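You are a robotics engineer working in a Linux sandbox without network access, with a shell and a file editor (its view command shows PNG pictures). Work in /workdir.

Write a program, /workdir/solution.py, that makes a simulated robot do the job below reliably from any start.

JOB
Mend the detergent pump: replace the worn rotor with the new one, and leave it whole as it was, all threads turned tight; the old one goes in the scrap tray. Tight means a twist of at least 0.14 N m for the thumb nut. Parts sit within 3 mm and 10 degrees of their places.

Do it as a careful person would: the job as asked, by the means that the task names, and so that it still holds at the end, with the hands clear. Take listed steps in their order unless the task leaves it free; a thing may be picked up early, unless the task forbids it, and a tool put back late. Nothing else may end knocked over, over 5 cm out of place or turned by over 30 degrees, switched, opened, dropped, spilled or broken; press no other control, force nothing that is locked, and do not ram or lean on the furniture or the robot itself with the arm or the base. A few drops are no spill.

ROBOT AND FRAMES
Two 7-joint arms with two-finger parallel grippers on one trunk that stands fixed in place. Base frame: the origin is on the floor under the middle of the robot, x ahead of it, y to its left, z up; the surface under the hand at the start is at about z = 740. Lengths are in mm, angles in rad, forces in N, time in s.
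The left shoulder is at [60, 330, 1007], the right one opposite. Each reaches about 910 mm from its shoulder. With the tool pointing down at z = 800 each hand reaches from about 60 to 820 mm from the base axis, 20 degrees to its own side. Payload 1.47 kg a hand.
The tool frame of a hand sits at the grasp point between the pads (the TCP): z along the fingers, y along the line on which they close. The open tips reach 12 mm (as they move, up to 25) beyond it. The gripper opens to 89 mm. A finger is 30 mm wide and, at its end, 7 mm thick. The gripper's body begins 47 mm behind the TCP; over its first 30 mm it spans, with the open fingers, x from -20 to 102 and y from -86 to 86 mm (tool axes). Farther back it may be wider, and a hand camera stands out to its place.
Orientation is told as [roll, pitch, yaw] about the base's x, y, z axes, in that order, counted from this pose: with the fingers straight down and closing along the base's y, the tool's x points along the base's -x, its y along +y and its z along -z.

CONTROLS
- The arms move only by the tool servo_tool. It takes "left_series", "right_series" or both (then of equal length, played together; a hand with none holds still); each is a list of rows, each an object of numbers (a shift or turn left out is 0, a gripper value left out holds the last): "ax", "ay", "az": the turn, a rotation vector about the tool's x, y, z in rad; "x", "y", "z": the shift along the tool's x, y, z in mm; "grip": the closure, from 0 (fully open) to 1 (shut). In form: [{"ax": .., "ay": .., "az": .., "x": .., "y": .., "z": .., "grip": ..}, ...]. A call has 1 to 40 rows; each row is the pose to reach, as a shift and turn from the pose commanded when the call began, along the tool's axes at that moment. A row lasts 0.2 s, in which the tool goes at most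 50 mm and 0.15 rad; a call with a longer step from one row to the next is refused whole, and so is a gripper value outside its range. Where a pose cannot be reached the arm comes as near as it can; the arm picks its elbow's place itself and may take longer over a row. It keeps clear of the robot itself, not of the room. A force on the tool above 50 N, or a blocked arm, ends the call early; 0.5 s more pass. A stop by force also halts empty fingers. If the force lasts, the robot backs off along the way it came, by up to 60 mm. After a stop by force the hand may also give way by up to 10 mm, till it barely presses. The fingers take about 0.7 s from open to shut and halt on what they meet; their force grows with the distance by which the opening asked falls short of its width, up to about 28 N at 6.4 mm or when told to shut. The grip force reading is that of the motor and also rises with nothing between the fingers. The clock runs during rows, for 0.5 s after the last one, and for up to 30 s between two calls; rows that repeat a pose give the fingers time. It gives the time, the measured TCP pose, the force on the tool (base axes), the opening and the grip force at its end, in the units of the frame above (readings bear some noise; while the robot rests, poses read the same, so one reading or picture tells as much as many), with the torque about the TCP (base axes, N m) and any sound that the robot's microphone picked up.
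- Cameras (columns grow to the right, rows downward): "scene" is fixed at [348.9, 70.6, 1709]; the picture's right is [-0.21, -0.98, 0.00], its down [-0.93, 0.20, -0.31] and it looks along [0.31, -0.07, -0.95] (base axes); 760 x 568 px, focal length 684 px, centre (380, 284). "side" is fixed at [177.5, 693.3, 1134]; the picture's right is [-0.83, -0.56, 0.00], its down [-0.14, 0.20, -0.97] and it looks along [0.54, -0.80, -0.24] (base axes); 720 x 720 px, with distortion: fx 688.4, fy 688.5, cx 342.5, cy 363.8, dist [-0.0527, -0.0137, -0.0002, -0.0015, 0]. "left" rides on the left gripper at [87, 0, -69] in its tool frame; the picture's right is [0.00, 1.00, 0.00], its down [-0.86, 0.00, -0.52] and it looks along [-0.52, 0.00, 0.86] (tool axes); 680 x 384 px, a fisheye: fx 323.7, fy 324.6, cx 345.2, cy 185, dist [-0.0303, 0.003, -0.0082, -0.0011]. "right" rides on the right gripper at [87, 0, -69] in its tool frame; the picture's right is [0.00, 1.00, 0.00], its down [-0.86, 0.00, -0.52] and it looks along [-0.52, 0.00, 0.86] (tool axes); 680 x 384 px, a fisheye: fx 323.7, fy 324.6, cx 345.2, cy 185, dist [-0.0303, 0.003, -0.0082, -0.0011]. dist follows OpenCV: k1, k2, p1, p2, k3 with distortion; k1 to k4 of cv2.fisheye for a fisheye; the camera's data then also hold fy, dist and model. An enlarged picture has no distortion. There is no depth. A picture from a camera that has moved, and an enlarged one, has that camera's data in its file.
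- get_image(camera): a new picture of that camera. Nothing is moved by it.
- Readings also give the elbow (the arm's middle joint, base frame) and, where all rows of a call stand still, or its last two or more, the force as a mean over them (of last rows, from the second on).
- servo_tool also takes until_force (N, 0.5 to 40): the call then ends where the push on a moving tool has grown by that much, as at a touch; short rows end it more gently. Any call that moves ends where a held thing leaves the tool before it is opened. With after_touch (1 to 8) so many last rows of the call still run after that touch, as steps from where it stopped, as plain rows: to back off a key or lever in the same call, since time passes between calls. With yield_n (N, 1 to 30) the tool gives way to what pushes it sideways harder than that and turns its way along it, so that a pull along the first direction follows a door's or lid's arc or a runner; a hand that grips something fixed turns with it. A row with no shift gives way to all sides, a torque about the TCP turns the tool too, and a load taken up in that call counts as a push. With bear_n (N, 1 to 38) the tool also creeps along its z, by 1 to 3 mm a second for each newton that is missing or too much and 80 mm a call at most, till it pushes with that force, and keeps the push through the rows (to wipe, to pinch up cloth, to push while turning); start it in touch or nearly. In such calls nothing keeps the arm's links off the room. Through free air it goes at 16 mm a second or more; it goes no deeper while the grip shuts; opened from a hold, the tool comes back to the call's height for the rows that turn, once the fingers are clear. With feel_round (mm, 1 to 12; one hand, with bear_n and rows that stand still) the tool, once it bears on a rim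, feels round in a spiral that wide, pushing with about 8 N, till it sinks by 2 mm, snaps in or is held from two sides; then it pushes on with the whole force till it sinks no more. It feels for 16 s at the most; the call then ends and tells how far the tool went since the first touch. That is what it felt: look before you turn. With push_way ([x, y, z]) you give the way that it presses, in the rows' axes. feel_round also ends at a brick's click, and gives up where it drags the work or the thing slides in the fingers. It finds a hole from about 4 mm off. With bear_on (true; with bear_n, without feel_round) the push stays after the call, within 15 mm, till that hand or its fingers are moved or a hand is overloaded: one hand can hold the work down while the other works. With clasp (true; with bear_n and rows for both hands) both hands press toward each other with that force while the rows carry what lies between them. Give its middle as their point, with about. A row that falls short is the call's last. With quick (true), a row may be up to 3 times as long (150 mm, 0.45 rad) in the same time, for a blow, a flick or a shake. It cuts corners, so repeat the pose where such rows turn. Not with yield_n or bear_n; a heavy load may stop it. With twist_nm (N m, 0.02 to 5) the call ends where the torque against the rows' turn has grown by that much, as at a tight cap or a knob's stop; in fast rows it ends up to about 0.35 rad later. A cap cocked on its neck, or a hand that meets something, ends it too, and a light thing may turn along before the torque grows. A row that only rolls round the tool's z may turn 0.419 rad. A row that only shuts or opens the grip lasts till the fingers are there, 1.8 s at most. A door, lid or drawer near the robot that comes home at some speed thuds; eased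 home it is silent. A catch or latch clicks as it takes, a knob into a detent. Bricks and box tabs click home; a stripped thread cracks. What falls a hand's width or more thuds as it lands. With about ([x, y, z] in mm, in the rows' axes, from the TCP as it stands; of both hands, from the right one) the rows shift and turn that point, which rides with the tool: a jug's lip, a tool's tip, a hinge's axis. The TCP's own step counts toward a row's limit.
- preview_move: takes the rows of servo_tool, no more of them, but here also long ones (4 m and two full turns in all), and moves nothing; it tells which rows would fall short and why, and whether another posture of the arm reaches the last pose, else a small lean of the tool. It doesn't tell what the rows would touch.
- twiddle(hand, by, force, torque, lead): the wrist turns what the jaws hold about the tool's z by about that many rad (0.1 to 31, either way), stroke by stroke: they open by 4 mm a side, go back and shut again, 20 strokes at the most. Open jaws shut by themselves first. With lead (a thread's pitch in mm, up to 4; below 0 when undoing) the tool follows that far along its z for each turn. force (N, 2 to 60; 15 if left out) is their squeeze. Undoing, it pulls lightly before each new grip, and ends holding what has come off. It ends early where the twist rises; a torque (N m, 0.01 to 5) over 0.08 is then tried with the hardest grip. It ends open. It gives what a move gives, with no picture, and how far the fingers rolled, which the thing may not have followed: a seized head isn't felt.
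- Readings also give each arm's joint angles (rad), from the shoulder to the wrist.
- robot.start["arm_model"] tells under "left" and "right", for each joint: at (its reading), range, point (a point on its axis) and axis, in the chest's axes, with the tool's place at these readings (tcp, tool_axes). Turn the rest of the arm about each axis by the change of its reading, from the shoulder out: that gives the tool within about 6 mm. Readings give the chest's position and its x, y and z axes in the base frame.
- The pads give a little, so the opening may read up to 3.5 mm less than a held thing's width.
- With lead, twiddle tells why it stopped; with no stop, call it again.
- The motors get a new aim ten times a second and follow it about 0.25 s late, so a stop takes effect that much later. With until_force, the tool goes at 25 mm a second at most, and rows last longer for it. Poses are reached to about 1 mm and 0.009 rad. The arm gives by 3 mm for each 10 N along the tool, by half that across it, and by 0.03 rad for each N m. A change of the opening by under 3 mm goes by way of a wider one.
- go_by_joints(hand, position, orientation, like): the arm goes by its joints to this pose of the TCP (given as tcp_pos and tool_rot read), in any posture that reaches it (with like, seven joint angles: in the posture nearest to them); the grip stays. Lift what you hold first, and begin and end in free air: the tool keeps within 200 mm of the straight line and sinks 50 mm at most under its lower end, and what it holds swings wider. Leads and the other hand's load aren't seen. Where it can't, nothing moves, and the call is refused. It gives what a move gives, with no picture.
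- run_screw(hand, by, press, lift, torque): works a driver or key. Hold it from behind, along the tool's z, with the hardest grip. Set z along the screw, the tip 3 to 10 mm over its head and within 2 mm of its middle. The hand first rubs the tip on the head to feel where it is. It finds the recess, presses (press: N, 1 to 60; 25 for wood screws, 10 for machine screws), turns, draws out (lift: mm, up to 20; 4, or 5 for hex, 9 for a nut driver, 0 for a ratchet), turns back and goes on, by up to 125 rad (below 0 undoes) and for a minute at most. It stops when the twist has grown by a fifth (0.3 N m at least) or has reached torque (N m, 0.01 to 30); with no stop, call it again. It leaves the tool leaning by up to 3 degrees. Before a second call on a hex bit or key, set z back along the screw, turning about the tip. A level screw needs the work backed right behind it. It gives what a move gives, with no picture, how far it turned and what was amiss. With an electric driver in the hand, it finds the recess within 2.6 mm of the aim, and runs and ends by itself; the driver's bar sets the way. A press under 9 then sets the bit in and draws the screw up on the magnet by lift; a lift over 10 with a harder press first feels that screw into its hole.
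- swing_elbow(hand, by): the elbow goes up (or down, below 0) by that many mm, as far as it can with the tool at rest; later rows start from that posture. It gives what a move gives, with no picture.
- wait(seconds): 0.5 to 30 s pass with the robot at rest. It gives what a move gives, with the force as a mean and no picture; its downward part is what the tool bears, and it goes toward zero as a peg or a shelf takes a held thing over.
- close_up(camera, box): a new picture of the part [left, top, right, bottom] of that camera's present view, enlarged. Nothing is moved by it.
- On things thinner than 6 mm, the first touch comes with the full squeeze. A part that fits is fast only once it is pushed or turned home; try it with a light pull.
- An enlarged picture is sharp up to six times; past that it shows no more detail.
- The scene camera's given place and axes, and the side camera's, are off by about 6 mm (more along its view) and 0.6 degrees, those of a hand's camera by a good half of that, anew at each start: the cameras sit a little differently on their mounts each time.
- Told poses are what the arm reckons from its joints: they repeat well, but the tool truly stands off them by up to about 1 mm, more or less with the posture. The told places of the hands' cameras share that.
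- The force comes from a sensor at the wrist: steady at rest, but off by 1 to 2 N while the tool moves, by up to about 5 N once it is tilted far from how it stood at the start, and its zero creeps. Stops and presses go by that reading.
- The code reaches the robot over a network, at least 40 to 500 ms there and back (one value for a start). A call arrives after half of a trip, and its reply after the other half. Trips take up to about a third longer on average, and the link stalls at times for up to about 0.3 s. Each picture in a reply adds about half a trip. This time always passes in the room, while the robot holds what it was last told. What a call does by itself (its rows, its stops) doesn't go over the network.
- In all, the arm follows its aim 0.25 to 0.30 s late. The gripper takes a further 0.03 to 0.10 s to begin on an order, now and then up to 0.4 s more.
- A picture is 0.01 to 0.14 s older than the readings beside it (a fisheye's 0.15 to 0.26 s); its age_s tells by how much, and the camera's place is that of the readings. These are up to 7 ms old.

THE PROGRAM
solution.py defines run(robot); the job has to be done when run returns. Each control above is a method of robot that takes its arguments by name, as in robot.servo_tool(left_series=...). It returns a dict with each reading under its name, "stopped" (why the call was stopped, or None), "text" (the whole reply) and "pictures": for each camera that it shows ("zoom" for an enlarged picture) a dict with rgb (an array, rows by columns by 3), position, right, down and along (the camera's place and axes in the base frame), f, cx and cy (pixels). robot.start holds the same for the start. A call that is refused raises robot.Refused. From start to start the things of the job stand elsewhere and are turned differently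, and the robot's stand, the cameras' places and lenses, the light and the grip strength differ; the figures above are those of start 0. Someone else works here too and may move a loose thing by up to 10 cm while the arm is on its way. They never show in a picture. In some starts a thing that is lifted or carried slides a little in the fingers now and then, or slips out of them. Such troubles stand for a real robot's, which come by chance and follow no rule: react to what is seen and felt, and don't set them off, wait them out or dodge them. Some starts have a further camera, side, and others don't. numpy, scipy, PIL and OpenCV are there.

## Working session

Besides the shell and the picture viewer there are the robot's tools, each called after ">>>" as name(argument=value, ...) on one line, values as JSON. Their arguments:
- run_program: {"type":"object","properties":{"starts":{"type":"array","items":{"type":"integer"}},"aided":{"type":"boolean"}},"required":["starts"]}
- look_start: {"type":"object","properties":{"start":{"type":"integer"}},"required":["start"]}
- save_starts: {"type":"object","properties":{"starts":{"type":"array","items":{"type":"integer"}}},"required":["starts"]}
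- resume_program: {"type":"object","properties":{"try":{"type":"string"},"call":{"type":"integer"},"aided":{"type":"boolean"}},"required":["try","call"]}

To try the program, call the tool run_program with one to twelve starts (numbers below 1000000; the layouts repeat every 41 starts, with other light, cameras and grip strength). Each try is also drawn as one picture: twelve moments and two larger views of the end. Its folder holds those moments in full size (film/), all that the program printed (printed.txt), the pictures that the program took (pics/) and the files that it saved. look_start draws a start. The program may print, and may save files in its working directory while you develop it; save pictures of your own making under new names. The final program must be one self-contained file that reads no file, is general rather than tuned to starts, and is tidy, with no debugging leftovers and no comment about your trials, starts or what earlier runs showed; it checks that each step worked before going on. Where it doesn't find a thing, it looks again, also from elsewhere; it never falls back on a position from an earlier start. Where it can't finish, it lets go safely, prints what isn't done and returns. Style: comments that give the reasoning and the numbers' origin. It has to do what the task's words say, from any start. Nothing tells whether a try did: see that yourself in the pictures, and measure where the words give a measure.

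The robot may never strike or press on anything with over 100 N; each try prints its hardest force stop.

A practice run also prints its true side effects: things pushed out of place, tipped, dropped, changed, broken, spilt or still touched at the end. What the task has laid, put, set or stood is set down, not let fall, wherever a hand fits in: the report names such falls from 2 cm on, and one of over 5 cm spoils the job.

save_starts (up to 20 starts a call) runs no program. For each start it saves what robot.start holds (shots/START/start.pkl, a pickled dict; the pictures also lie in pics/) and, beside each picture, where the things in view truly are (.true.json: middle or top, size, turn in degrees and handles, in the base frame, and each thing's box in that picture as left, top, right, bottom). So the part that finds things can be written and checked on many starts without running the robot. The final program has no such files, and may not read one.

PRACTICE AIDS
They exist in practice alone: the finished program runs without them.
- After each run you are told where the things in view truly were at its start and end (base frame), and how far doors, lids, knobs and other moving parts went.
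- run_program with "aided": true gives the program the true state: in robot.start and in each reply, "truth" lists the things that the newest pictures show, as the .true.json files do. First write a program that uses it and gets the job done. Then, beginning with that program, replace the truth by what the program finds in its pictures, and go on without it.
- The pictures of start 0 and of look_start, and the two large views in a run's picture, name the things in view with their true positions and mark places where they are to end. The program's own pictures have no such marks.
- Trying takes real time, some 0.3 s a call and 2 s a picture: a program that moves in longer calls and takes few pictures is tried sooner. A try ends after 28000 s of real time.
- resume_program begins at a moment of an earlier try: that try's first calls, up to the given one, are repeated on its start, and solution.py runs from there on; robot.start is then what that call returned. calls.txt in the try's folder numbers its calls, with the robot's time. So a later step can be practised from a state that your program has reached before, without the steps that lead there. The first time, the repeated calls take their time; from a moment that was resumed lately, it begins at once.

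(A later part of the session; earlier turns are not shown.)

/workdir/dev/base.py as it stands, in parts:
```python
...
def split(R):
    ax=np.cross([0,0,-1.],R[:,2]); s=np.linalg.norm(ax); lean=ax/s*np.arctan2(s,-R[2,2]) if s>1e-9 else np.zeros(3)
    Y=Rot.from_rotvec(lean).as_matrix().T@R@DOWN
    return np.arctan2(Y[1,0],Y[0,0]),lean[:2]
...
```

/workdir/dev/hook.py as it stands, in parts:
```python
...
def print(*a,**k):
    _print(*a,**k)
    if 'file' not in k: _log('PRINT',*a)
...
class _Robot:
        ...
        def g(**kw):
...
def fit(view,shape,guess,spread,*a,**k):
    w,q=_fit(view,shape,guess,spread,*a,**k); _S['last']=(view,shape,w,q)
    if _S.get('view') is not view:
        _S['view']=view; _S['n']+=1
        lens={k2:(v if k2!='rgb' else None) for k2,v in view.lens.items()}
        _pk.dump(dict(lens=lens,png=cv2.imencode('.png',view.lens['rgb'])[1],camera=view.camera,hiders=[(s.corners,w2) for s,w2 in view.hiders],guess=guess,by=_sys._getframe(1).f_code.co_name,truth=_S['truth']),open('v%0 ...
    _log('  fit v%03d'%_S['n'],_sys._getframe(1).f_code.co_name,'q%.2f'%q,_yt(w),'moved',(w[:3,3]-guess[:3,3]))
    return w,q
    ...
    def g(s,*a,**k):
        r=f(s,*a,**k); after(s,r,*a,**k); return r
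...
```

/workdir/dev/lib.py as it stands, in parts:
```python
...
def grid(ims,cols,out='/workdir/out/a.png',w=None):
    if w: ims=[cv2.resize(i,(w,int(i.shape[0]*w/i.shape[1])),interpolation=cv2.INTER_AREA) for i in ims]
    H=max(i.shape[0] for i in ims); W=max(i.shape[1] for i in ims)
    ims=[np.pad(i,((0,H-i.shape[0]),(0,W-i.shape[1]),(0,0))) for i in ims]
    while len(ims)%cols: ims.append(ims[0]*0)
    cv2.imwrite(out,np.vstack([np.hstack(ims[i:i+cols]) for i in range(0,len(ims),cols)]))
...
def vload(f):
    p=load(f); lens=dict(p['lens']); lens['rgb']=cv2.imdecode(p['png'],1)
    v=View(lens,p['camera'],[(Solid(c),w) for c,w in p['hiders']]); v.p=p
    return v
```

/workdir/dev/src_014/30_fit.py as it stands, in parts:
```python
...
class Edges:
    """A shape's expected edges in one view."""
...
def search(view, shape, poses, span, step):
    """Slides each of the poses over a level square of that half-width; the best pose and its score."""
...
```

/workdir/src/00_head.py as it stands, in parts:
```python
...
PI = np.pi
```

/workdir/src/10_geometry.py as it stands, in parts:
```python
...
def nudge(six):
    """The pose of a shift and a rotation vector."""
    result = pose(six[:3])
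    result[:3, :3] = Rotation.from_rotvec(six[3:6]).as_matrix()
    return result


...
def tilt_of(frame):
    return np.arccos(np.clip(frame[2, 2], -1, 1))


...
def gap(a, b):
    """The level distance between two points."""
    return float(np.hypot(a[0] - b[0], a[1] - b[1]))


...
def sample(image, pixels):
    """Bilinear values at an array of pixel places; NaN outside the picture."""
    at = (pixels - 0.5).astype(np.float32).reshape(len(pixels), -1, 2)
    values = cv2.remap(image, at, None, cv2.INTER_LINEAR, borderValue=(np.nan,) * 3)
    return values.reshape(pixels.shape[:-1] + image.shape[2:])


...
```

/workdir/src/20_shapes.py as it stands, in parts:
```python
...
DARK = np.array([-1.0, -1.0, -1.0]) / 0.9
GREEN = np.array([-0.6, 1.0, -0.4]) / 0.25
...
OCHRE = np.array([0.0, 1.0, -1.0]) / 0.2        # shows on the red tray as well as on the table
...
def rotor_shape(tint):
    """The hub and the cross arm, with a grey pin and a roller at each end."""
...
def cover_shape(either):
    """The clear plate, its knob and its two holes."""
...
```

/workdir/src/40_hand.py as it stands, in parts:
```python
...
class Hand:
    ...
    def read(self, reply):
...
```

View /workdir/out/a.png

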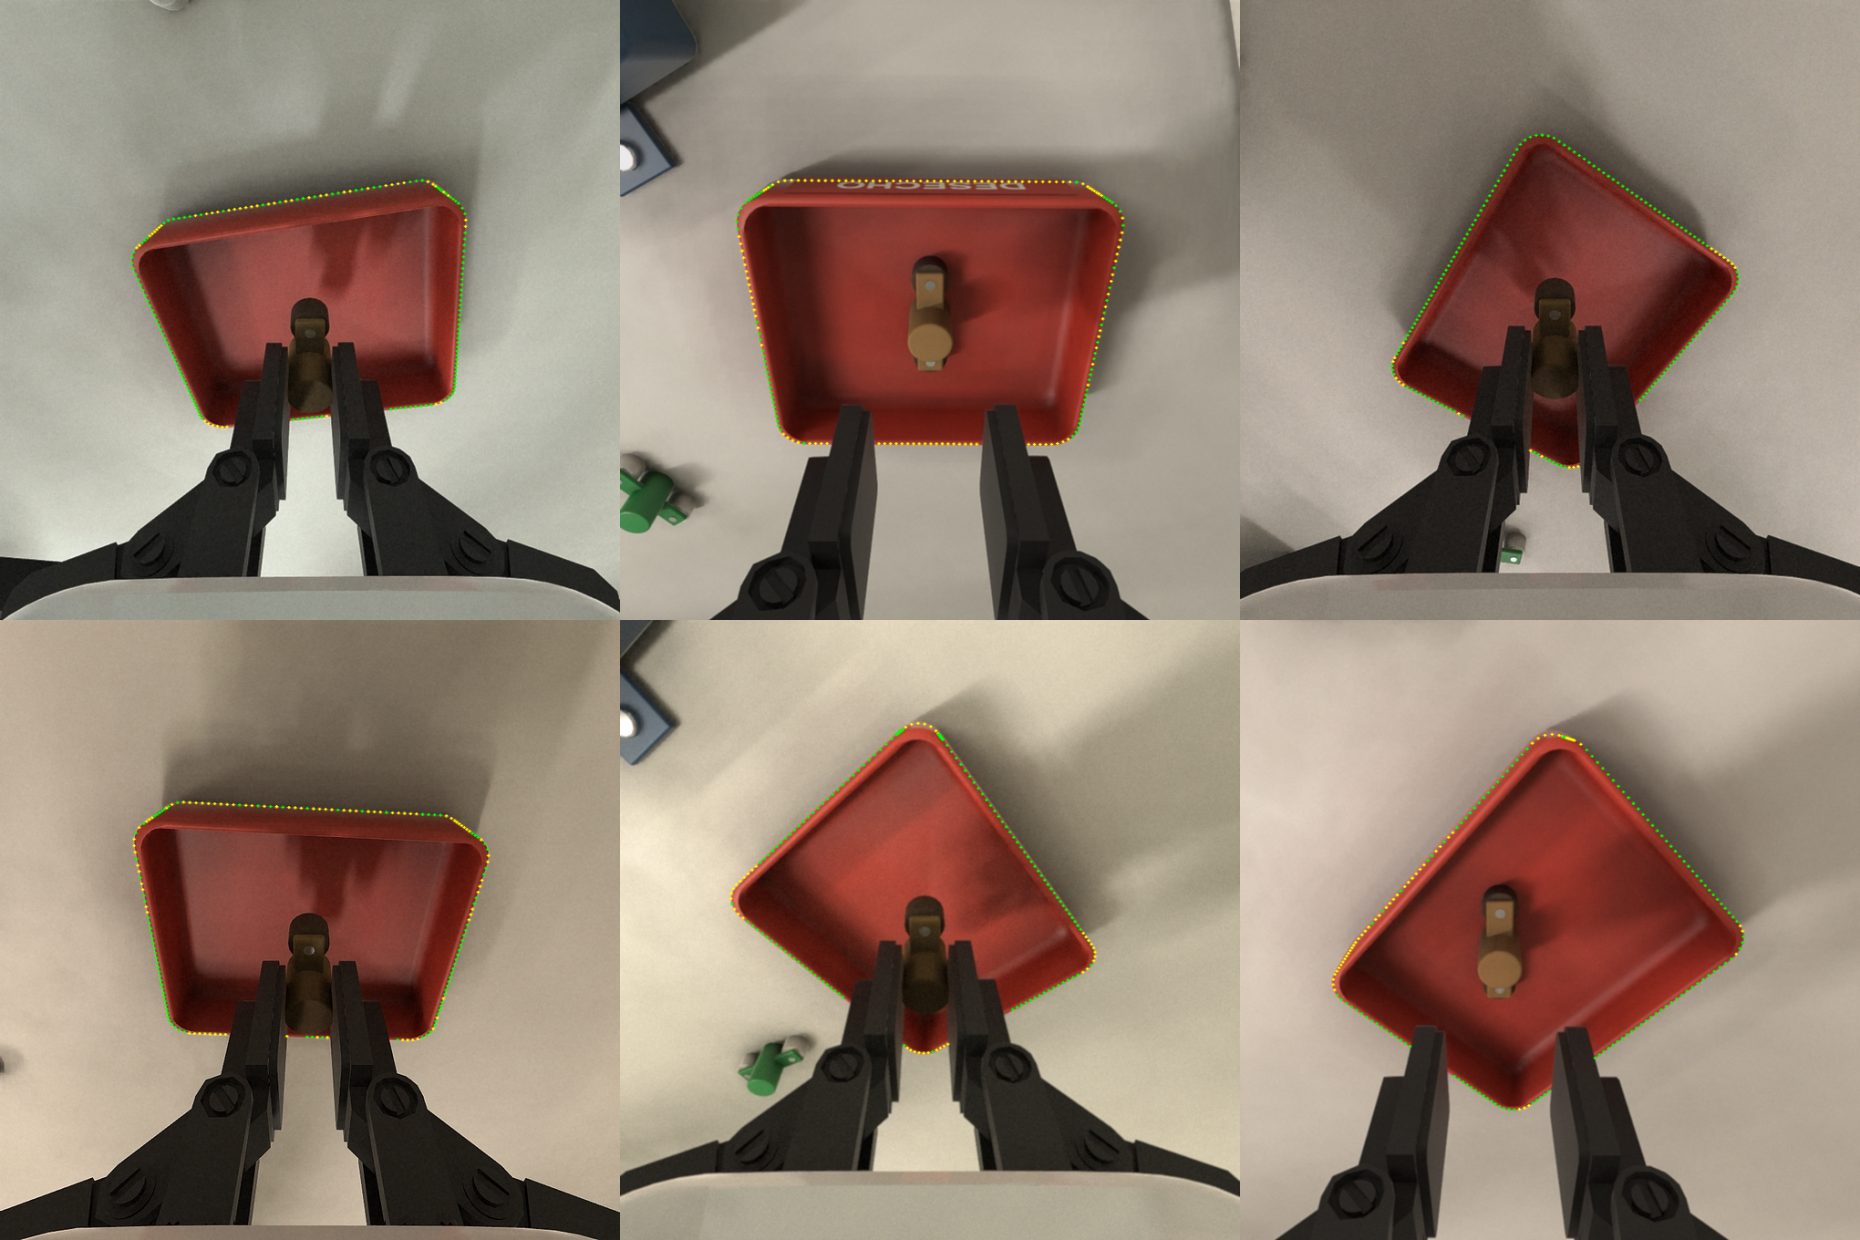

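```bash
cd /workdir && cat >> dev/lib.py <<'E'
import re
def saved(pattern,kind):
    """(view, name, log line) for fits by that function; name from the next SPOT/HOLD/HUNT/MISHAP line"""
    for d in sorted(glob.glob('/workdir/runs/'+pattern)):
        L=[l for l in open(d+'/log.txt') if '   . ' not in l]; seen=set()
        for i,l in enumerate(L):
            m=re.search(r'fit (v\d+) (\S+) q(\S+)',l)
            if m and m[2]==kind and m[1] not in seen:
                seen.add(m[1]); nxt=next((x for x in L[i+1:] if ' fit v' not in x),'')
                name=next((n for n in ('new rotor','worn rotor','scrap tray','cover','thumb nut') if n in nxt[:60]),None)
                yield d.split('/')[-1]+'/'+m[1],name,float(m[3]),nxt
E
cat > dev/t11.py <<'E'
exec(open('/workdir/dev/lib.py').read())
for name,tint in (('new rotor',GREEN),('worn rotor',OCHRE)):
  res=[]
  for f,n,q0,nxt in saved('017_*','spot'):
    if n!=name: continue
    v=vload('runs/%s.pkl'%f); g=v.p['guess']; row=[]
    for k in (0,0.15,0.3,0.5):
        w,q=fit(v,rotor_shape(tint+k*DARK),g,[1.5,1.5,0,0,0,0.05]); row.append(q)
        if k==0: w0=w
    res.append(row); 
    if min(row)<0.72: print(f,round(g[2,3]),np.round(row,2),(w[:3,3]-w0[:3,3]).round(2),nxt[12:20])
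  res=np.array(res); print(name,len(res),np.percentile(res,[0,10,50],axis=0))
E
python dev/t11.py
```

```text
017_start10/v018 740 [0.66 0.94 0.95 0.97] [-0.03 -0.01 -0.  ] SPOT new
017_start11/v018 740 [0.59 0.94 0.94 0.94] [-0.03 -0.    0.  ] SPOT new
017_start13/v018 739 [0.61 0.85 0.91 0.93] [-0.04 -0.05 -0.  ] SPOT new
017_start15/v022 740 [0.64 0.95 0.97 0.95] [-0.03 -0.01  0.  ] SPOT new
017_start15/v025 740 [0.67 0.98 0.98 0.99] [-0.02 -0.01  0.  ] SPOT new
017_start2/v031 739 [0.69 0.91 0.95 0.96] [-0.03  0.04 -0.  ] SPOT new
017_start3/v031 740 [0.69 0.95 0.97 0.97] [-0.06 -0.03 -0.  ] SPOT new
017_start5/v018 740 [0.69 0.95 0.97 0.98] [-0.04  0.01  0.  ] SPOT new
017_start6/v018 740 [0. 0. 0. 0.] [0. 0. 0.] MISHAP t
017_start6/v021 740 [0.68 0.87 0.91 0.92] [-0.03 -0.03 -0.  ] SPOT new
new rotor 28 [[0.   0.   0.   0.  ]
 [0.63 0.9  0.93 0.93]
 [0.92 0.96 0.97 0.97]]
017_start10/v015 744 [0.96 0.84 0.72 0.63] [0.05 0.04 0.  ] SPOT wor
017_start13/v015 743 [0.95 0.9  0.77 0.7 ] [ 0.01 -0.03  0.  ] SPOT wor
017_start15/v012 786 [0.96 0.91 0.85 0.72] [-0.02 -0.03  0.  ] SPOT wor
017_start2/v013 785 [0.98 0.92 0.87 0.68] [-0.   -0.06  0.  ] SPOT wor
017_start3/v021 740 [0. 0. 0. 0.] [0. 0. 0.] MISHAP t
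017_start4/v015 744 [0.99 0.97 0.83 0.72] [ 0.08 -0.04  0.  ] SPOT wor
017_start6/v012 786 [0.94 0.92 0.87 0.7 ] [0. 0. 0.] SPOT wor
017_start9/v012 786 [0.97 0.94 0.8  0.7 ] [0.01 0.04 0.  ] SPOT wor
worn rotor 35 [[0.   0.   0.   0.  ]
 [0.92 0.87 0.79 0.7 ]
 [0.96 0.92 0.85 0.76]]
```

```bash
cd /workdir && cat > dev/t11.py <<'E'
exec(open('/workdir/dev/lib.py').read())
for kind in ('check_hold','check_seat','recognise'):
  res=[]
  for f,n,q0,nxt in saved('017_*',kind):
    v=vload('runs/%s.pkl'%f); g=v.p['guess']; row=[]
    if kind=='check_seat':
        if g[2,3]>795: continue
    elif n!='new rotor': continue
    for k in (0,0.1,0.2,0.3):
        w,q=fit(v,rotor_shape(GREEN+k*DARK),g,[1,1,1,0.02,0.02,0.05]); row.append(q)
    res.append(row); 
  res=np.array(res); print(kind,len(res),np.percentile(res,[0,10,50],axis=0))
print('cover seat')
C=cover_shape(True)
for f,n,q0,nxt in saved('017_*','check_seat'):
    v=vload('runs/%s.pkl'%f); g=v.p['guess']
    if g[2,3]<795: continue
    out=[]
    for sp,r in (([0.5, 0.5, 2, 0.02, 0.02, 0.05],1.5),([0.5, 0.5, 0.3, 0.002, 0.002, 0.01],1.5),([0.5, 0.5, 0, 0, 0, 0.01],1.5),([0.5, 0.5, 0, 0, 0, 0.01],1.0)):
        w,q=fit(v,C,g,sp,r); out.append('%.2f dz%.1f t%.1f d%.1f'%(q,w[2,3]-g[2,3],np.degrees(tilt_of(w)),gap(w[:3,3],g[:3,3])))
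    neg=[fit(v,C,g@nudge(n),[0.5, 0.5, 0, 0, 0, 0.01],1.0)[1] for n in ([0,0,3,0,0,0],[0,0,6,0,0,0],[0,0,18,0,0,0],[0,0,9,0,0.15,0])]
    print(f,out,np.round(neg,2))
E
python dev/t11.py
```

```text
check_hold 13 [[0.76 0.83 0.87 0.86]
 [0.85 0.86 0.88 0.88]
 [0.89 0.92 0.93 0.94]]
check_seat 12 [[0.94 0.93 0.94 0.95]
 [0.98 0.97 0.96 0.96]
 [1.   0.99 0.99 0.99]]
recognise 13 [[0.9  0.9  0.86 0.84]
 [0.93 0.91 0.89 0.87]
 [0.95 0.93 0.93 0.93]]
cover seat
017_start10/v024 ['0.60 dz2.0 t2.2 d0.9', '0.77 dz0.5 t0.3 d0.7', '0.74 dz0.0 t0.0 d0.6', '0.74 dz0.0 t0.0 d0.6'] [0.5  0.48 0.17 0.38]
017_start11/v026 ['0.55 dz1.6 t1.9 d0.5', '0.76 dz-0.2 t0.2 d0.9', '0.76 dz0.0 t0.0 d0.9', '0.76 dz0.0 t0.0 d0.9'] [0.49 0.44 0.14 0.24]
017_start13/v024 ['0.58 dz1.8 t1.6 d0.6', '0.79 dz0.1 t0.1 d0.9', '0.76 dz0.0 t0.0 d0.9', '0.76 dz0.0 t0.0 d0.9'] [0.49 0.44 0.23 0.28]
017_start14/v024 ['0.82 dz0.6 t1.0 d0.7', '0.74 dz0.3 t0.1 d0.6', '0.73 dz0.0 t0.0 d0.5', '0.73 dz0.0 t0.0 d0.5'] [0.59 0.41 0.26 0.42]
017_start15/v031 ['0.67 dz1.1 t1.9 d0.8', '0.78 dz0.1 t0.1 d0.4', '0.80 dz0.0 t0.0 d0.5', '0.81 dz0.0 t0.0 d0.5'] [0.5  0.44 0.19 0.26]
017_start2/v037 ['0.83 dz0.4 t1.1 d0.3', '0.74 dz0.2 t0.2 d0.5', '0.71 dz0.0 t0.0 d0.5', '0.72 dz0.0 t0.0 d0.5'] [0.52 0.35 0.18 0.26]
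017_start3/v037 ['0.86 dz-0.2 t0.2 d0.2', '0.85 dz-0.2 t0.1 d0.2', '0.85 dz0.0 t0.0 d0.1', '0.85 dz0.0 t0.0 d0.1'] [0.5  0.49 0.21 0.44]
017_start4/v024 ['0.82 dz0.4 t0.2 d1.0', '0.82 dz0.4 t0.1 d1.0', '0.81 dz0.0 t0.0 d1.1', '0.82 dz0.0 t0.0 d1.1'] [0.52 0.44 0.22 0.39]
017_start5/v024 ['0.66 dz1.3 t1.2 d1.1', '0.81 dz0.2 t0.2 d1.0', '0.83 dz0.0 t0.0 d1.0', '0.83 dz0.0 t0.0 d1.0'] [0.49 0.39 0.23 0.31]
017_start6/v027 ['0.73 dz1.1 t1.1 d0.1', '0.73 dz0.2 t0.0 d0.5', '0.79 dz0.0 t0.0 d0.6', '0.80 dz0.0 t0.0 d0.6'] [0.53 0.44 0.26 0.41]
017_start8/v029 ['0.57 dz2.2 t1.8 d0.2', '0.78 dz0.2 t0.1 d0.7', '0.76 dz0.0 t0.0 d0.8', '0.76 dz0.0 t0.0 d0.8'] [0.47 0.48 0.28 0.44]
017_start9/v024 ['0.80 dz0.6 t0.7 d0.6', '0.82 dz0.3 t0.3 d0.5', '0.70 dz0.0 t0.0 d0.4', '0.69 dz0.0 t0.0 d0.4'] [0.48 0.43 0.19 0.27]
```

```bash
cd /workdir && for d in runs/014_* runs/015_* runs/016_* runs/017_*; do echo "$d: $(grep -E 'HOLD' $d/log.txt | sed -E 's/.*HOLD ([a-z]+)[a-z ]* \[ *([-0-9.]+) +([-0-9.]+) +([-0-9.]+) *\] y([-0-9.]+) t([0-9.]+) .*/\1 \2 \4 t\6;/' | tr '\n' ' ')"; done; cat runs/017_start6/printed.txt; ls runs/017_start6/film | head -20
```

```text
runs/014_start1: thumb 0.1 -27. t0.1; thumb 0.2 -27.6 t0.2; cover 1.2 -31.9 t0.3; worn -0.8 -39.1 t0.4; 
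runs/014_start12: thumb -0. -27.3 t0.1; thumb 0.5 -27.3 t0.2; cover 0.3 -32.1 t0.4; worn -0.6 -39.2 t0.1; new 0.1 -39. t0.2; cover -0.2 -36.6 t1.6; thumb 0. -28.1 t0.1; thumb 0.5 -28.1 t0.1; 
runs/014_start7: thumb 0.2 -26.9 t0.1; thumb 0.3 -26.9 t0.2; cover 0.9 -32.1 t0.3; worn -0.9 -38.7 t0.4; new 0.5 -39.6 t0.6; cover 0.3 -32.4 t0.3; thumb -1.2 -27.9 t0.1; thumb 0.4 -28.1 t0.1; 
runs/015_start1: thumb -1. -27.3 t0.2; thumb 0.4 -27.7 t0.1; cover 1.1 -32.5 t0.2; worn -0.2 -39.7 t0.2; new 1.6 -39.2 t5.6; new -0.3 -39.8 t0.3; cover 0.2 -39.5 t1.1; thumb -0.4 -28.1 t0.0; thumb -0.5 -27.5 t0.2; 
runs/015_start2: thumb 0.5 -27.5 t0.2; thumb 0.5 -27.1 t0.2; cover 0.7 -31.9 t0.3; worn 0.2 -39.2 t0.3; worn 0.2 -39.4 t0.3; worn 0.5 -39.2 t0.1; worn -0.1 -39.2 t0.3; worn -0.4 -39.1 t0.2; worn 0.1 -39.2 t0.4; worn 0.2 -39.4 t0.5; 
runs/016_start2: 
runs/017_start10: thumb 0.1 -26.8 t0.2; thumb 0.1 -27.7 t0.2; cover 0.4 -32. t0.1; worn 0.5 -39.4 t0.2; new -0.2 -38.8 t0.2; cover 0.4 -30.6 t0.3; thumb -0.4 -27.7 t0.2; thumb 0.8 -27.6 t0.2; 
runs/017_start11: thumb 0. -26.9 t0.2; thumb -0.4 -27.2 t0.2; cover 0.9 -32. t0.5; worn 0.1 -38.9 t0.3; new -0.4 -39.4 t0.0; cover -0.8 -32.3 t0.2; thumb 0.1 -28.1 t0.1; thumb -0.4 -27.5 t0.4; 
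runs/017_start13: thumb -0.3 -27. t0.2; thumb 0.5 -27.6 t0.2; cover -0.7 -33.6 t0.2; worn -0.9 -39.2 t0.1; new -0.3 -38.6 t0.2; cover 0.3 -32.4 t0.3; thumb 0. -28. t0.0; thumb 0.1 -28. t0.3; 
runs/017_start14: thumb 0.1 -27.3 t0.1; thumb 0.6 -27.3 t0.2; cover 0.4 -31.7 t0.4; worn -0.4 -39.3 t0.2; new -0.9 -36.3 t0.9; cover 0.2 -31.7 t0.5; thumb 0.4 -27.6 t0.1; thumb 0.4 -28.3 t0.1; 
runs/017_start15: thumb -0.4 -27.9 t0.2; thumb 0.2 -27.5 t0.2; cover 0.5 -32.2 t0.0; worn -1. -39. t0.2; new 0.2 -39.2 t0.2; new -1.3 -35.4 t0.7; cover 0.4 -31.7 t0.1; thumb -0.7 -27.8 t0.0; thumb 0.8 -27.4 t0.1; 
runs/017_start2: thumb 0.3 -27.4 t0.1; thumb 0.2 -27.7 t0.1; cover 0.5 -31.9 t0.1; worn -0.9 -39.6 t0.5; worn 0.1 -39.2 t0.2; worn -0.7 -39.6 t0.2; new -0.3 -39.3 t0.4; cover 0.7 -32.3 t0.1; thumb 0.1 -27.6 t0.0; thumb 0.4 -27.5 t0.1; 
runs/017_start3: thumb 0.2 -27.3 t0.2; thumb 0.5 -27.4 t0.2; cover 0.5 -31.1 t0.2; worn 0.1 -38.3 t0.3; worn 0.2 -39. t0.3; worn 0.1 -39.1 t0.4; new 0. -39.5 t0.1; cover 1. -32.3 t0.4; thumb 0.4 -27.7 t0.2; thumb 0.6 -27.4 t0.2; 
runs/017_start4: thumb 0.4 -27. t0.2; thumb 0.4 -27.3 t0.2; cover 0.5 -31.3 t0.3; worn -0.2 -38.9 t0.4; new -0. -39.3 t0.2; cover -0.3 -31.8 t0.4; thumb 0.3 -27.7 t0.1; thumb -0.4 -28. t0.2; 
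runs/017_start5: thumb 0.5 -27.8 t0.2; thumb -0.1 -27.8 t0.1; cover -0.7 -32.5 t0.1; worn 0.5 -38.7 t0.3; new -0.5 -38.3 t0.3; cover -1.1 -30.6 t0.2; thumb 0.4 -27.6 t0.0; thumb 0.8 -28.1 t0.2; 
runs/017_start6: thumb -0.5 -26.8 t0.0; thumb -0.2 -27.3 t0.1; cover 0.7 -31.6 t0.4; worn -0.2 -39.2 t0.2; new -0.2 -39.2 t0.3; cover -0.1 -32.5 t0.2; thumb 0.5 -27.8 t0.1; thumb 0.1 -27.5 t0.1; 
runs/017_start8: thumb 0.3 -27. t0.1; thumb -0. -27.2 t0.1; cover 0.2 -30.9 t0.1; worn 0.1 -39.2 t0.1; worn -0.3 -38.8 t0.1; new -0. -39.4 t0.4; cover -0.6 -31.8 t0.3; thumb 0. -27.5 t0.0; thumb -0.3 -27.2 t0.1; 
runs/017_start9: thumb 0.4 -27.2 t0.3; thumb 0.1 -26.9 t0.3; cover -0. -31.5 t0.2; worn 0.1 -38.4 t0.3; new 0.2 -39.4 t0.3; cover -0.3 -31.2 t0.1; thumb 0.5 -27.3 t0.1; thumb 0.3 -27.6 t0.1; 
the new rotor is not where it was; trying again
The pump is mended.
t 575.6 views 37
00_0s.png
01_22s.png
02_48s.png
03_73s.png
04_99s.png
05_125s.png
06_180s.png
07_234s.png
08_294s.png
09_369s.png
10_510s.png
11_576s.png
```

```bash
cd /workdir && grep -n -B6 -A6 'feel_round' runs/017_start3/log.txt | cut -c1-330; grep -c feel_round runs/017_*/log.txt | tr '\n' ' '
```

```text
327- 467.3 c269    . l 1  [520.6, 356.3, 767.5] j [ 0.79  0.49 -0.83  2.25  0.61  0.65  1.08] w 21.6 F [0.0, 0.0, 0.6] M [0.0, 0.02, -0.01]  
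328- 470.2 c270    . l 11  [620.8, 309.2, 853.2] j [ 0.75  0.6  -0.85  1.79  0.54  1.    1.26] w 21.6 F [-0.1, 0.3, 0.7] M [-0.04, 0.0, -0.01]  
329- 470.2 c271   fit v045 check_hold q1.00 [620.8 308.4 825.8] y-89.6 t0.3 moved [ 0.03 -0.14  0.16]
330- 470.2 c271 HOLD thumb nut [  0.6   0.  -27.4] y0.0 t0.2 at [620.8 308.4 825.8] y-89.6 t0.3 | T [620.0, 308.0] z826.0 y-128.0 t1
331- 471.8 c272    . l 4  [621.4, 309.0, 846.0] j [ 0.75  0.61 -0.84  1.79  0.55  0.99  1.26] w 21.6 F [0.1, 0.0, 0.6] M [-0.01, 0.03, -0.01]  
332- 474.0 c273    . l 15 {'until_force': 4} [621.3, 309.2, 841.5] j [ 0.74  0.62 -0.83  1.8   0.55  0.98  1.25] w 21.6 F [-0.2, 0.1, 0.4] M [-0.01, 0.02, -0.01] stopped in row 8 (left hand): the force on the tool changed by as much as was asked; the commanded pose now lies on the row's line, as far along as the tool got 
333: 491.6 c274    . l 3 {'bear_n': 6, 'feel_round': 4} [620.9, 309.4, 834.9] j [ 0.72  0.61 -0.8   1.82  0.54  0.94  1.23] w 21.6 F [-4.8, -1.5, 11.8] M [0.02, 0.13, 0.0]  the left tool went since the first touch: [0.0, 0.4, -0.7]
334- 493.1 c275    . l 1  [620.7, 309.5, 834.9] j [ 0.72  0.61 -0.8   1.82  0.54  0.94  1.23] w 33.1 F [0.0, -0.1, 0.5] M [0.01, 0.02, -0.01]  
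335- 494.5 c276    . l 4  [620.4, 310.7, 857.4] j [ 0.73  0.57 -0.82  1.8   0.5   0.99  1.25] w 33.6 F [0.0, 0.0, 0.4] M [0.0, 0.02, -0.02]  
336- 494.5 c276 MISHAP the left arm was stopped: the arm fell short [('new rotor', [620.0, 260.0, 799.0], 90.0, 0), ('pump cover', [620.0, 260.0, 809.0], -90.0, 0), ('thumb nut', [620.0, 308.0, 816.0], -127.0, 0), ('thumb nut', [620.0, 212.0, 810.0], -176.0, 0), ('worn rotor', [563.0, -11.0, 756.0], -170.0, 0), ('scrap tray', [5
337- 494.5 c276 PRINT the left arm was stopped: the arm fell short; trying again
338- 495.5 c277    . l 1  [620.5, 310.8, 857.4] j [ 0.73  0.57 -0.82  1.8   0.5   0.99  1.25] w 42.4 F [0.0, -0.1, 0.5] M [0.01, 0.01, -0.02]  
339- 496.9 c278    . l 4  [620.3, 310.1, 870.4] j [ 0.74  0.55 -0.83  1.79  0.48  1.01  1.26] w 42.4 F [0.0, 0.1, 0.5] M [-0.02, 0.01, -0.02]  
runs/017_start10/log.txt:0 runs/017_start11/log.txt:0 runs/017_start13/log.txt:0 runs/017_start14/log.txt:1 runs/017_start15/log.txt:0 runs/017_start2/log.txt:0 runs/017_start3/log.txt:1 runs/017_start4/log.txt:0 runs/017_start5/log.txt:1 runs/017_start6/log.txt:0 runs/017_start8/log.txt:0 runs/017_start9/log.txt:0 
```

```bash
cd /workdir && cat > dev/t12.py <<'E'
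exec(open('/workdir/dev/lib.py').read())
ims=[]
for f in ('017_start11/v001','017_start11/v003','017_start11/v011','017_start11/v023','017_start11/v025','017_start11/v026'):
    v=vload('runs/%s.pkl'%f); print(f,v.p['by'],v.lens['rgb'].shape); ims.append(np.ascontiguousarray(v.lens['rgb'][...,::-1]))
grid(ims,3,w=600)
E
python dev/t12.py
```

```text
017_start11/v001 circle (680, 680, 3)
017_start11/v003 circle (680, 680, 3)
017_start11/v011 check_hold (680, 680, 3)
017_start11/v023 spot (680, 680, 3)
017_start11/v025 check_hold (680, 680, 3)
017_start11/v026 check_seat (680, 680, 3)
```

View /workdir/out/a.png

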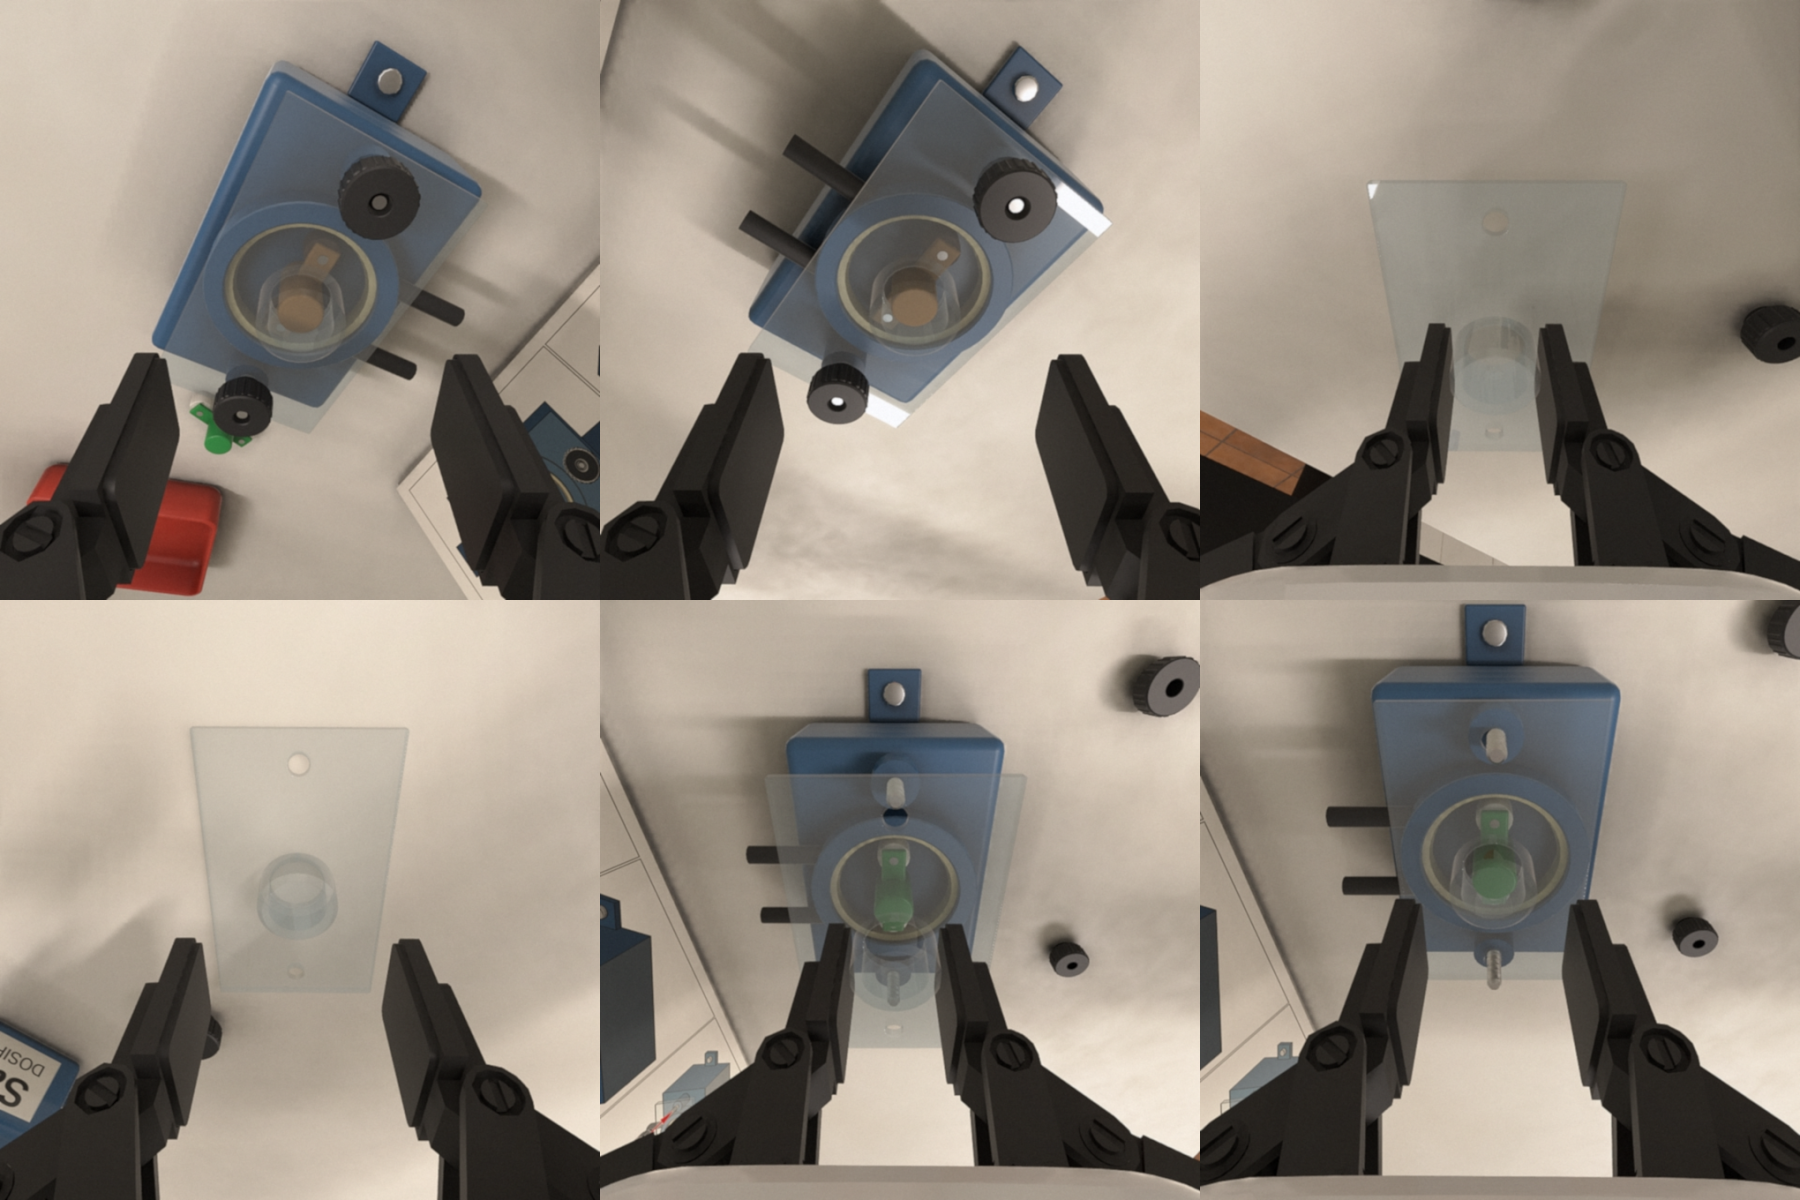

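```bash
cd /workdir && cat > dev/t12.py <<'E'
exec(open('/workdir/dev/lib.py').read())
C=cover_shape(True)
import collections
by=collections.defaultdict(list)
for kind in ('check_hold','check_seat','spot'):
  for f,n,q0,nxt in saved('017_*',kind):
    v=vload('runs/%s.pkl'%f); g=v.p['guess']
    if (kind=='check_seat' and g[2,3]<795) or (kind!='check_seat' and n!='cover'): continue
    w,q=fit(v,C,g,[1,1,0.5,0.004,0.004,0.02])
    if q<0.6: continue
    e=Edges(v,C[:1],w); im=cv2.GaussianBlur(v.lens['rgb'].astype(np.float32),(0,0),1.5)
    h=3.5*e.scale
    o=sample(im,e.pixels+1.2*e.scale*e.outward); i=sample(im,e.pixels-h*e.outward); o2=sample(im,e.pixels+h*e.outward)
    ok=np.isfinite(o+i+o2).all(1)&(abs(o-o2).max(1)<5)
    by[f.split('/')[0]].append((kind,o[ok],i[ok]))
for s,L in by.items():
    print(s)
    for kind,o,i in L:
        br=o.mean(1)>110; dk=(o[:,2]>o[:,0]*1.5)
        print('   %-10s'%kind,' | '.join('%3d %s -> %s'%(m.sum(),np.median(o[m],0).round(),np.median(i[m]-o[m],0).round()) for m in (br&~dk,dk) if m.sum()>4))
E
python dev/t12.py
```

```text
017_start10
   check_hold 108 [206. 196. 172.] -> [-15.  -7.  -3.]
   check_hold  55 [217. 207. 183.] -> [-25. -16. -10.] |   8 [ 70.  95. 112.] -> [29. 18.  7.]
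   check_seat  11 [218. 204. 180.] -> [-21. -12.  -7.] |  16 [ 75. 100. 119.] -> [24. 13.  1.]
   spot       110 [241. 231. 203.] -> [-19. -16. -13.]
   spot        90 [221. 210. 185.] -> [-23. -19. -16.]
017_start11
   check_hold 116 [162. 150. 136.] -> [-10.  -3.   1.]
   check_hold  69 [173. 162. 149.] -> [-18. -10.  -7.] |   8 [56. 73. 89.] -> [33. 22. 13.]
   check_seat  26 [180. 168. 152.] -> [-21. -14.  -9.] |  22 [54. 72. 89.] -> [31. 21. 13.]
   spot       134 [185. 172. 157.] -> [-14.  -9.  -7.]
   spot        98 [178. 165. 150.] -> [-12.  -8.  -6.]
017_start13
   check_hold 108 [150. 139. 123.] -> [-5.  1.  4.]
   check_hold  66 [154. 143. 129.] -> [-15.  -8.  -5.] |   6 [50. 67. 81.] -> [37. 24. 11.]
   check_seat  23 [176. 164. 146.] -> [-21. -14.  -8.] |  18 [57. 76. 92.] -> [30. 20. 11.]
   spot       135 [178. 166. 149.] -> [-12.  -8.  -5.]
   spot       110 [186. 173. 155.] -> [-12.  -7.  -5.]
017_start14
   check_hold 123 [185. 176. 164.] -> [-16.  -8.  -5.]
   check_hold  56 [158. 151. 139.] -> [-15.  -9.  -6.] |  28 [45. 62. 77.] -> [32. 23. 14.]
   check_seat  26 [171. 162. 149.] -> [-18. -11.  -7.] |  19 [59. 77. 94.] -> [20. 11.  1.]
   spot       113 [216. 206. 190.] -> [-22. -17. -13.]
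   spot        99 [188. 180. 167.] -> [-20. -16. -13.]
017_start15
   check_hold 103 [181. 173. 154.] -> [-13.  -5.  -1.]
   check_hold  65 [194. 186. 168.] -> [-22. -15. -11.] |  14 [55. 75. 91.] -> [32. 23. 14.]
   check_seat  23 [199. 191. 170.] -> [-20. -12.  -7.] |  19 [55. 75. 90.] -> [32. 22. 12.]
   spot       166 [218. 208. 185.] -> [-23. -18. -14.]
   spot        94 [192. 184. 163.] -> [-19. -15. -11.]
017_start2
   check_hold 118 [172. 170. 161.] -> [-11.  -4.  -0.]
   check_hold  62 [183. 182. 175.] -> [-23. -17. -14.] |  19 [ 65.  86. 108.] -> [21. 14.  6.]
   check_seat  28 [157. 156. 147.] -> [-17. -11.  -7.] |  21 [49. 70. 90.] -> [29. 21. 14.]
   spot       136 [192. 190. 181.] -> [-20. -16. -14.]
   spot       114 [171. 169. 162.] -> [-18. -15. -12.]
017_start3
   check_hold 126 [165. 166. 153.] -> [-10.  -3.   1.]
   check_hold  58 [150. 151. 139.] -> [-10.  -4.   0.] |  19 [ 62.  86. 108.] -> [26. 17.  7.]
   check_seat  19 [157. 158. 147.] -> [-16. -10.  -7.]
   spot       147 [181. 183. 169.] -> [-12.  -8.  -6.]
   spot       101 [155. 156. 145.] -> [-12.  -8.  -7.]
017_start4
   check_hold 112 [186. 179. 165.] -> [-12.  -4.  -0.]
   check_hold  57 [185. 178. 165.] -> [-21. -14. -10.] |  23 [58. 79. 99.] -> [25. 16.  7.]
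   check_seat  15 [191. 179. 167.] -> [-21. -11.  -7.] |   6 [ 82. 104. 126.] -> [14.  7.  0.]
   spot       141 [180. 173. 159.] -> [-15. -11.  -8.]
   spot        88 [194. 186. 172.] -> [-17. -12. -10.]
017_start5
   check_hold 121 [167. 159. 141.] -> [-13.  -6.  -3.]
   check_hold  68 [170. 161. 144.] -> [-21. -14. -10.] |  11 [45. 61. 73.] -> [28. 20. 11.]
   check_seat  27 [177. 168. 149.] -> [-24. -16. -12.] |  26 [48. 64. 75.] -> [31. 22. 15.]
   spot       134 [200. 190. 169.] -> [-21. -17. -14.]
   spot       106 [174. 165. 146.] -> [-18. -13. -10.]
017_start6
   check_hold 110 [187. 178. 166.] -> [-15.  -7.  -3.]
   check_hold  65 [182. 172. 161.] -> [-21. -13.  -9.] |  24 [59. 78. 98.] -> [25. 16.  7.]
   check_seat  28 [198. 188. 176.] -> [-25. -17. -13.]
   spot       126 [217. 206. 192.] -> [-22. -17. -14.]
   spot       100 [178. 169. 158.] -> [-21. -15. -13.]
017_start8
   check_hold 110 [226. 207. 184.] -> [-20. -11.  -6.]
   check_hold  47 [187. 173. 153.] -> [-22. -13.  -9.] |  10 [57. 73. 88.] -> [28. 18. 10.]
   check_seat  26 [193. 177. 157.] -> [-23. -15. -11.] |   6 [62. 80. 96.] -> [23. 14.  4.]
   spot       126 [217. 200. 176.] -> [-25. -19. -15.]
   spot        96 [199. 183. 162.] -> [-26. -20. -16.]
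017_start9
   check_hold 117 [162. 158. 143.] -> [-11.  -4.  -1.]
   check_hold  50 [183. 180. 164.] -> [-23. -17. -13.] |  20 [56. 73. 88.] -> [25. 18.  9.]
   check_seat  38 [188. 186. 167.] -> [-25. -20. -15.] |   8 [49. 69. 83.] -> [29. 18.  6.]
   spot       146 [199. 197. 179.] -> [-19. -18. -16.]
   spot       118 [175. 172. 155.] -> [-16. -15. -12.]
```

```bash
cd /workdir && cat > dev/t13.py <<'E'
exec(open('/workdir/dev/lib.py').read())
def veil(view,T):
    im=cv2.GaussianBlur(view.lens['rgb'].astype(np.float32),(0,0),1.6)
    C=T*np.array([0.68,0.77,0.83],np.float32)
    best=np.zeros(im.shape[:2],np.float32)
    for a in np.arange(12)*PI/6:
        sh=lambda k:cv2.warpAffine(im,np.float32([[1,0,k*np.cos(a)],[0,1,k*np.sin(a)]]),im.shape[1::-1],borderMode=cv2.BORDER_REPLICATE)
        o,i=sh(3.5),sh(-3.5); d=0.28*(C-o); ob=i-o
        W=lambda x:np.stack([x.mean(-1),2.0*(x[...,0]-x[...,2])],-1)
        d,ob=W(d),W(ob)
        s=1-((ob-d)**2).sum(-1)/np.maximum((d**2).sum(-1),100)
        best=np.maximum(best,s)
    return best
ims=[]
for f in ('017_start11/v001','017_start11/v003','017_start9/v002','017_start11/v023','017_start11/v025','017_start13/v002'):
    v=vload('runs/%s.pkl'%f); rgb=v.lens['rgb'].reshape(-1,3); T=np.median(rgb[rgb.mean(1)>120],0).astype(np.float32)
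    b=veil(v,T); ims.append(cv2.cvtColor((np.clip(b,0,1)**2*255).astype(np.uint8),cv2.COLOR_GRAY2BGR))
grid(ims,3,w=600)
E
python dev/t13.py
```

```text
(no output)
```

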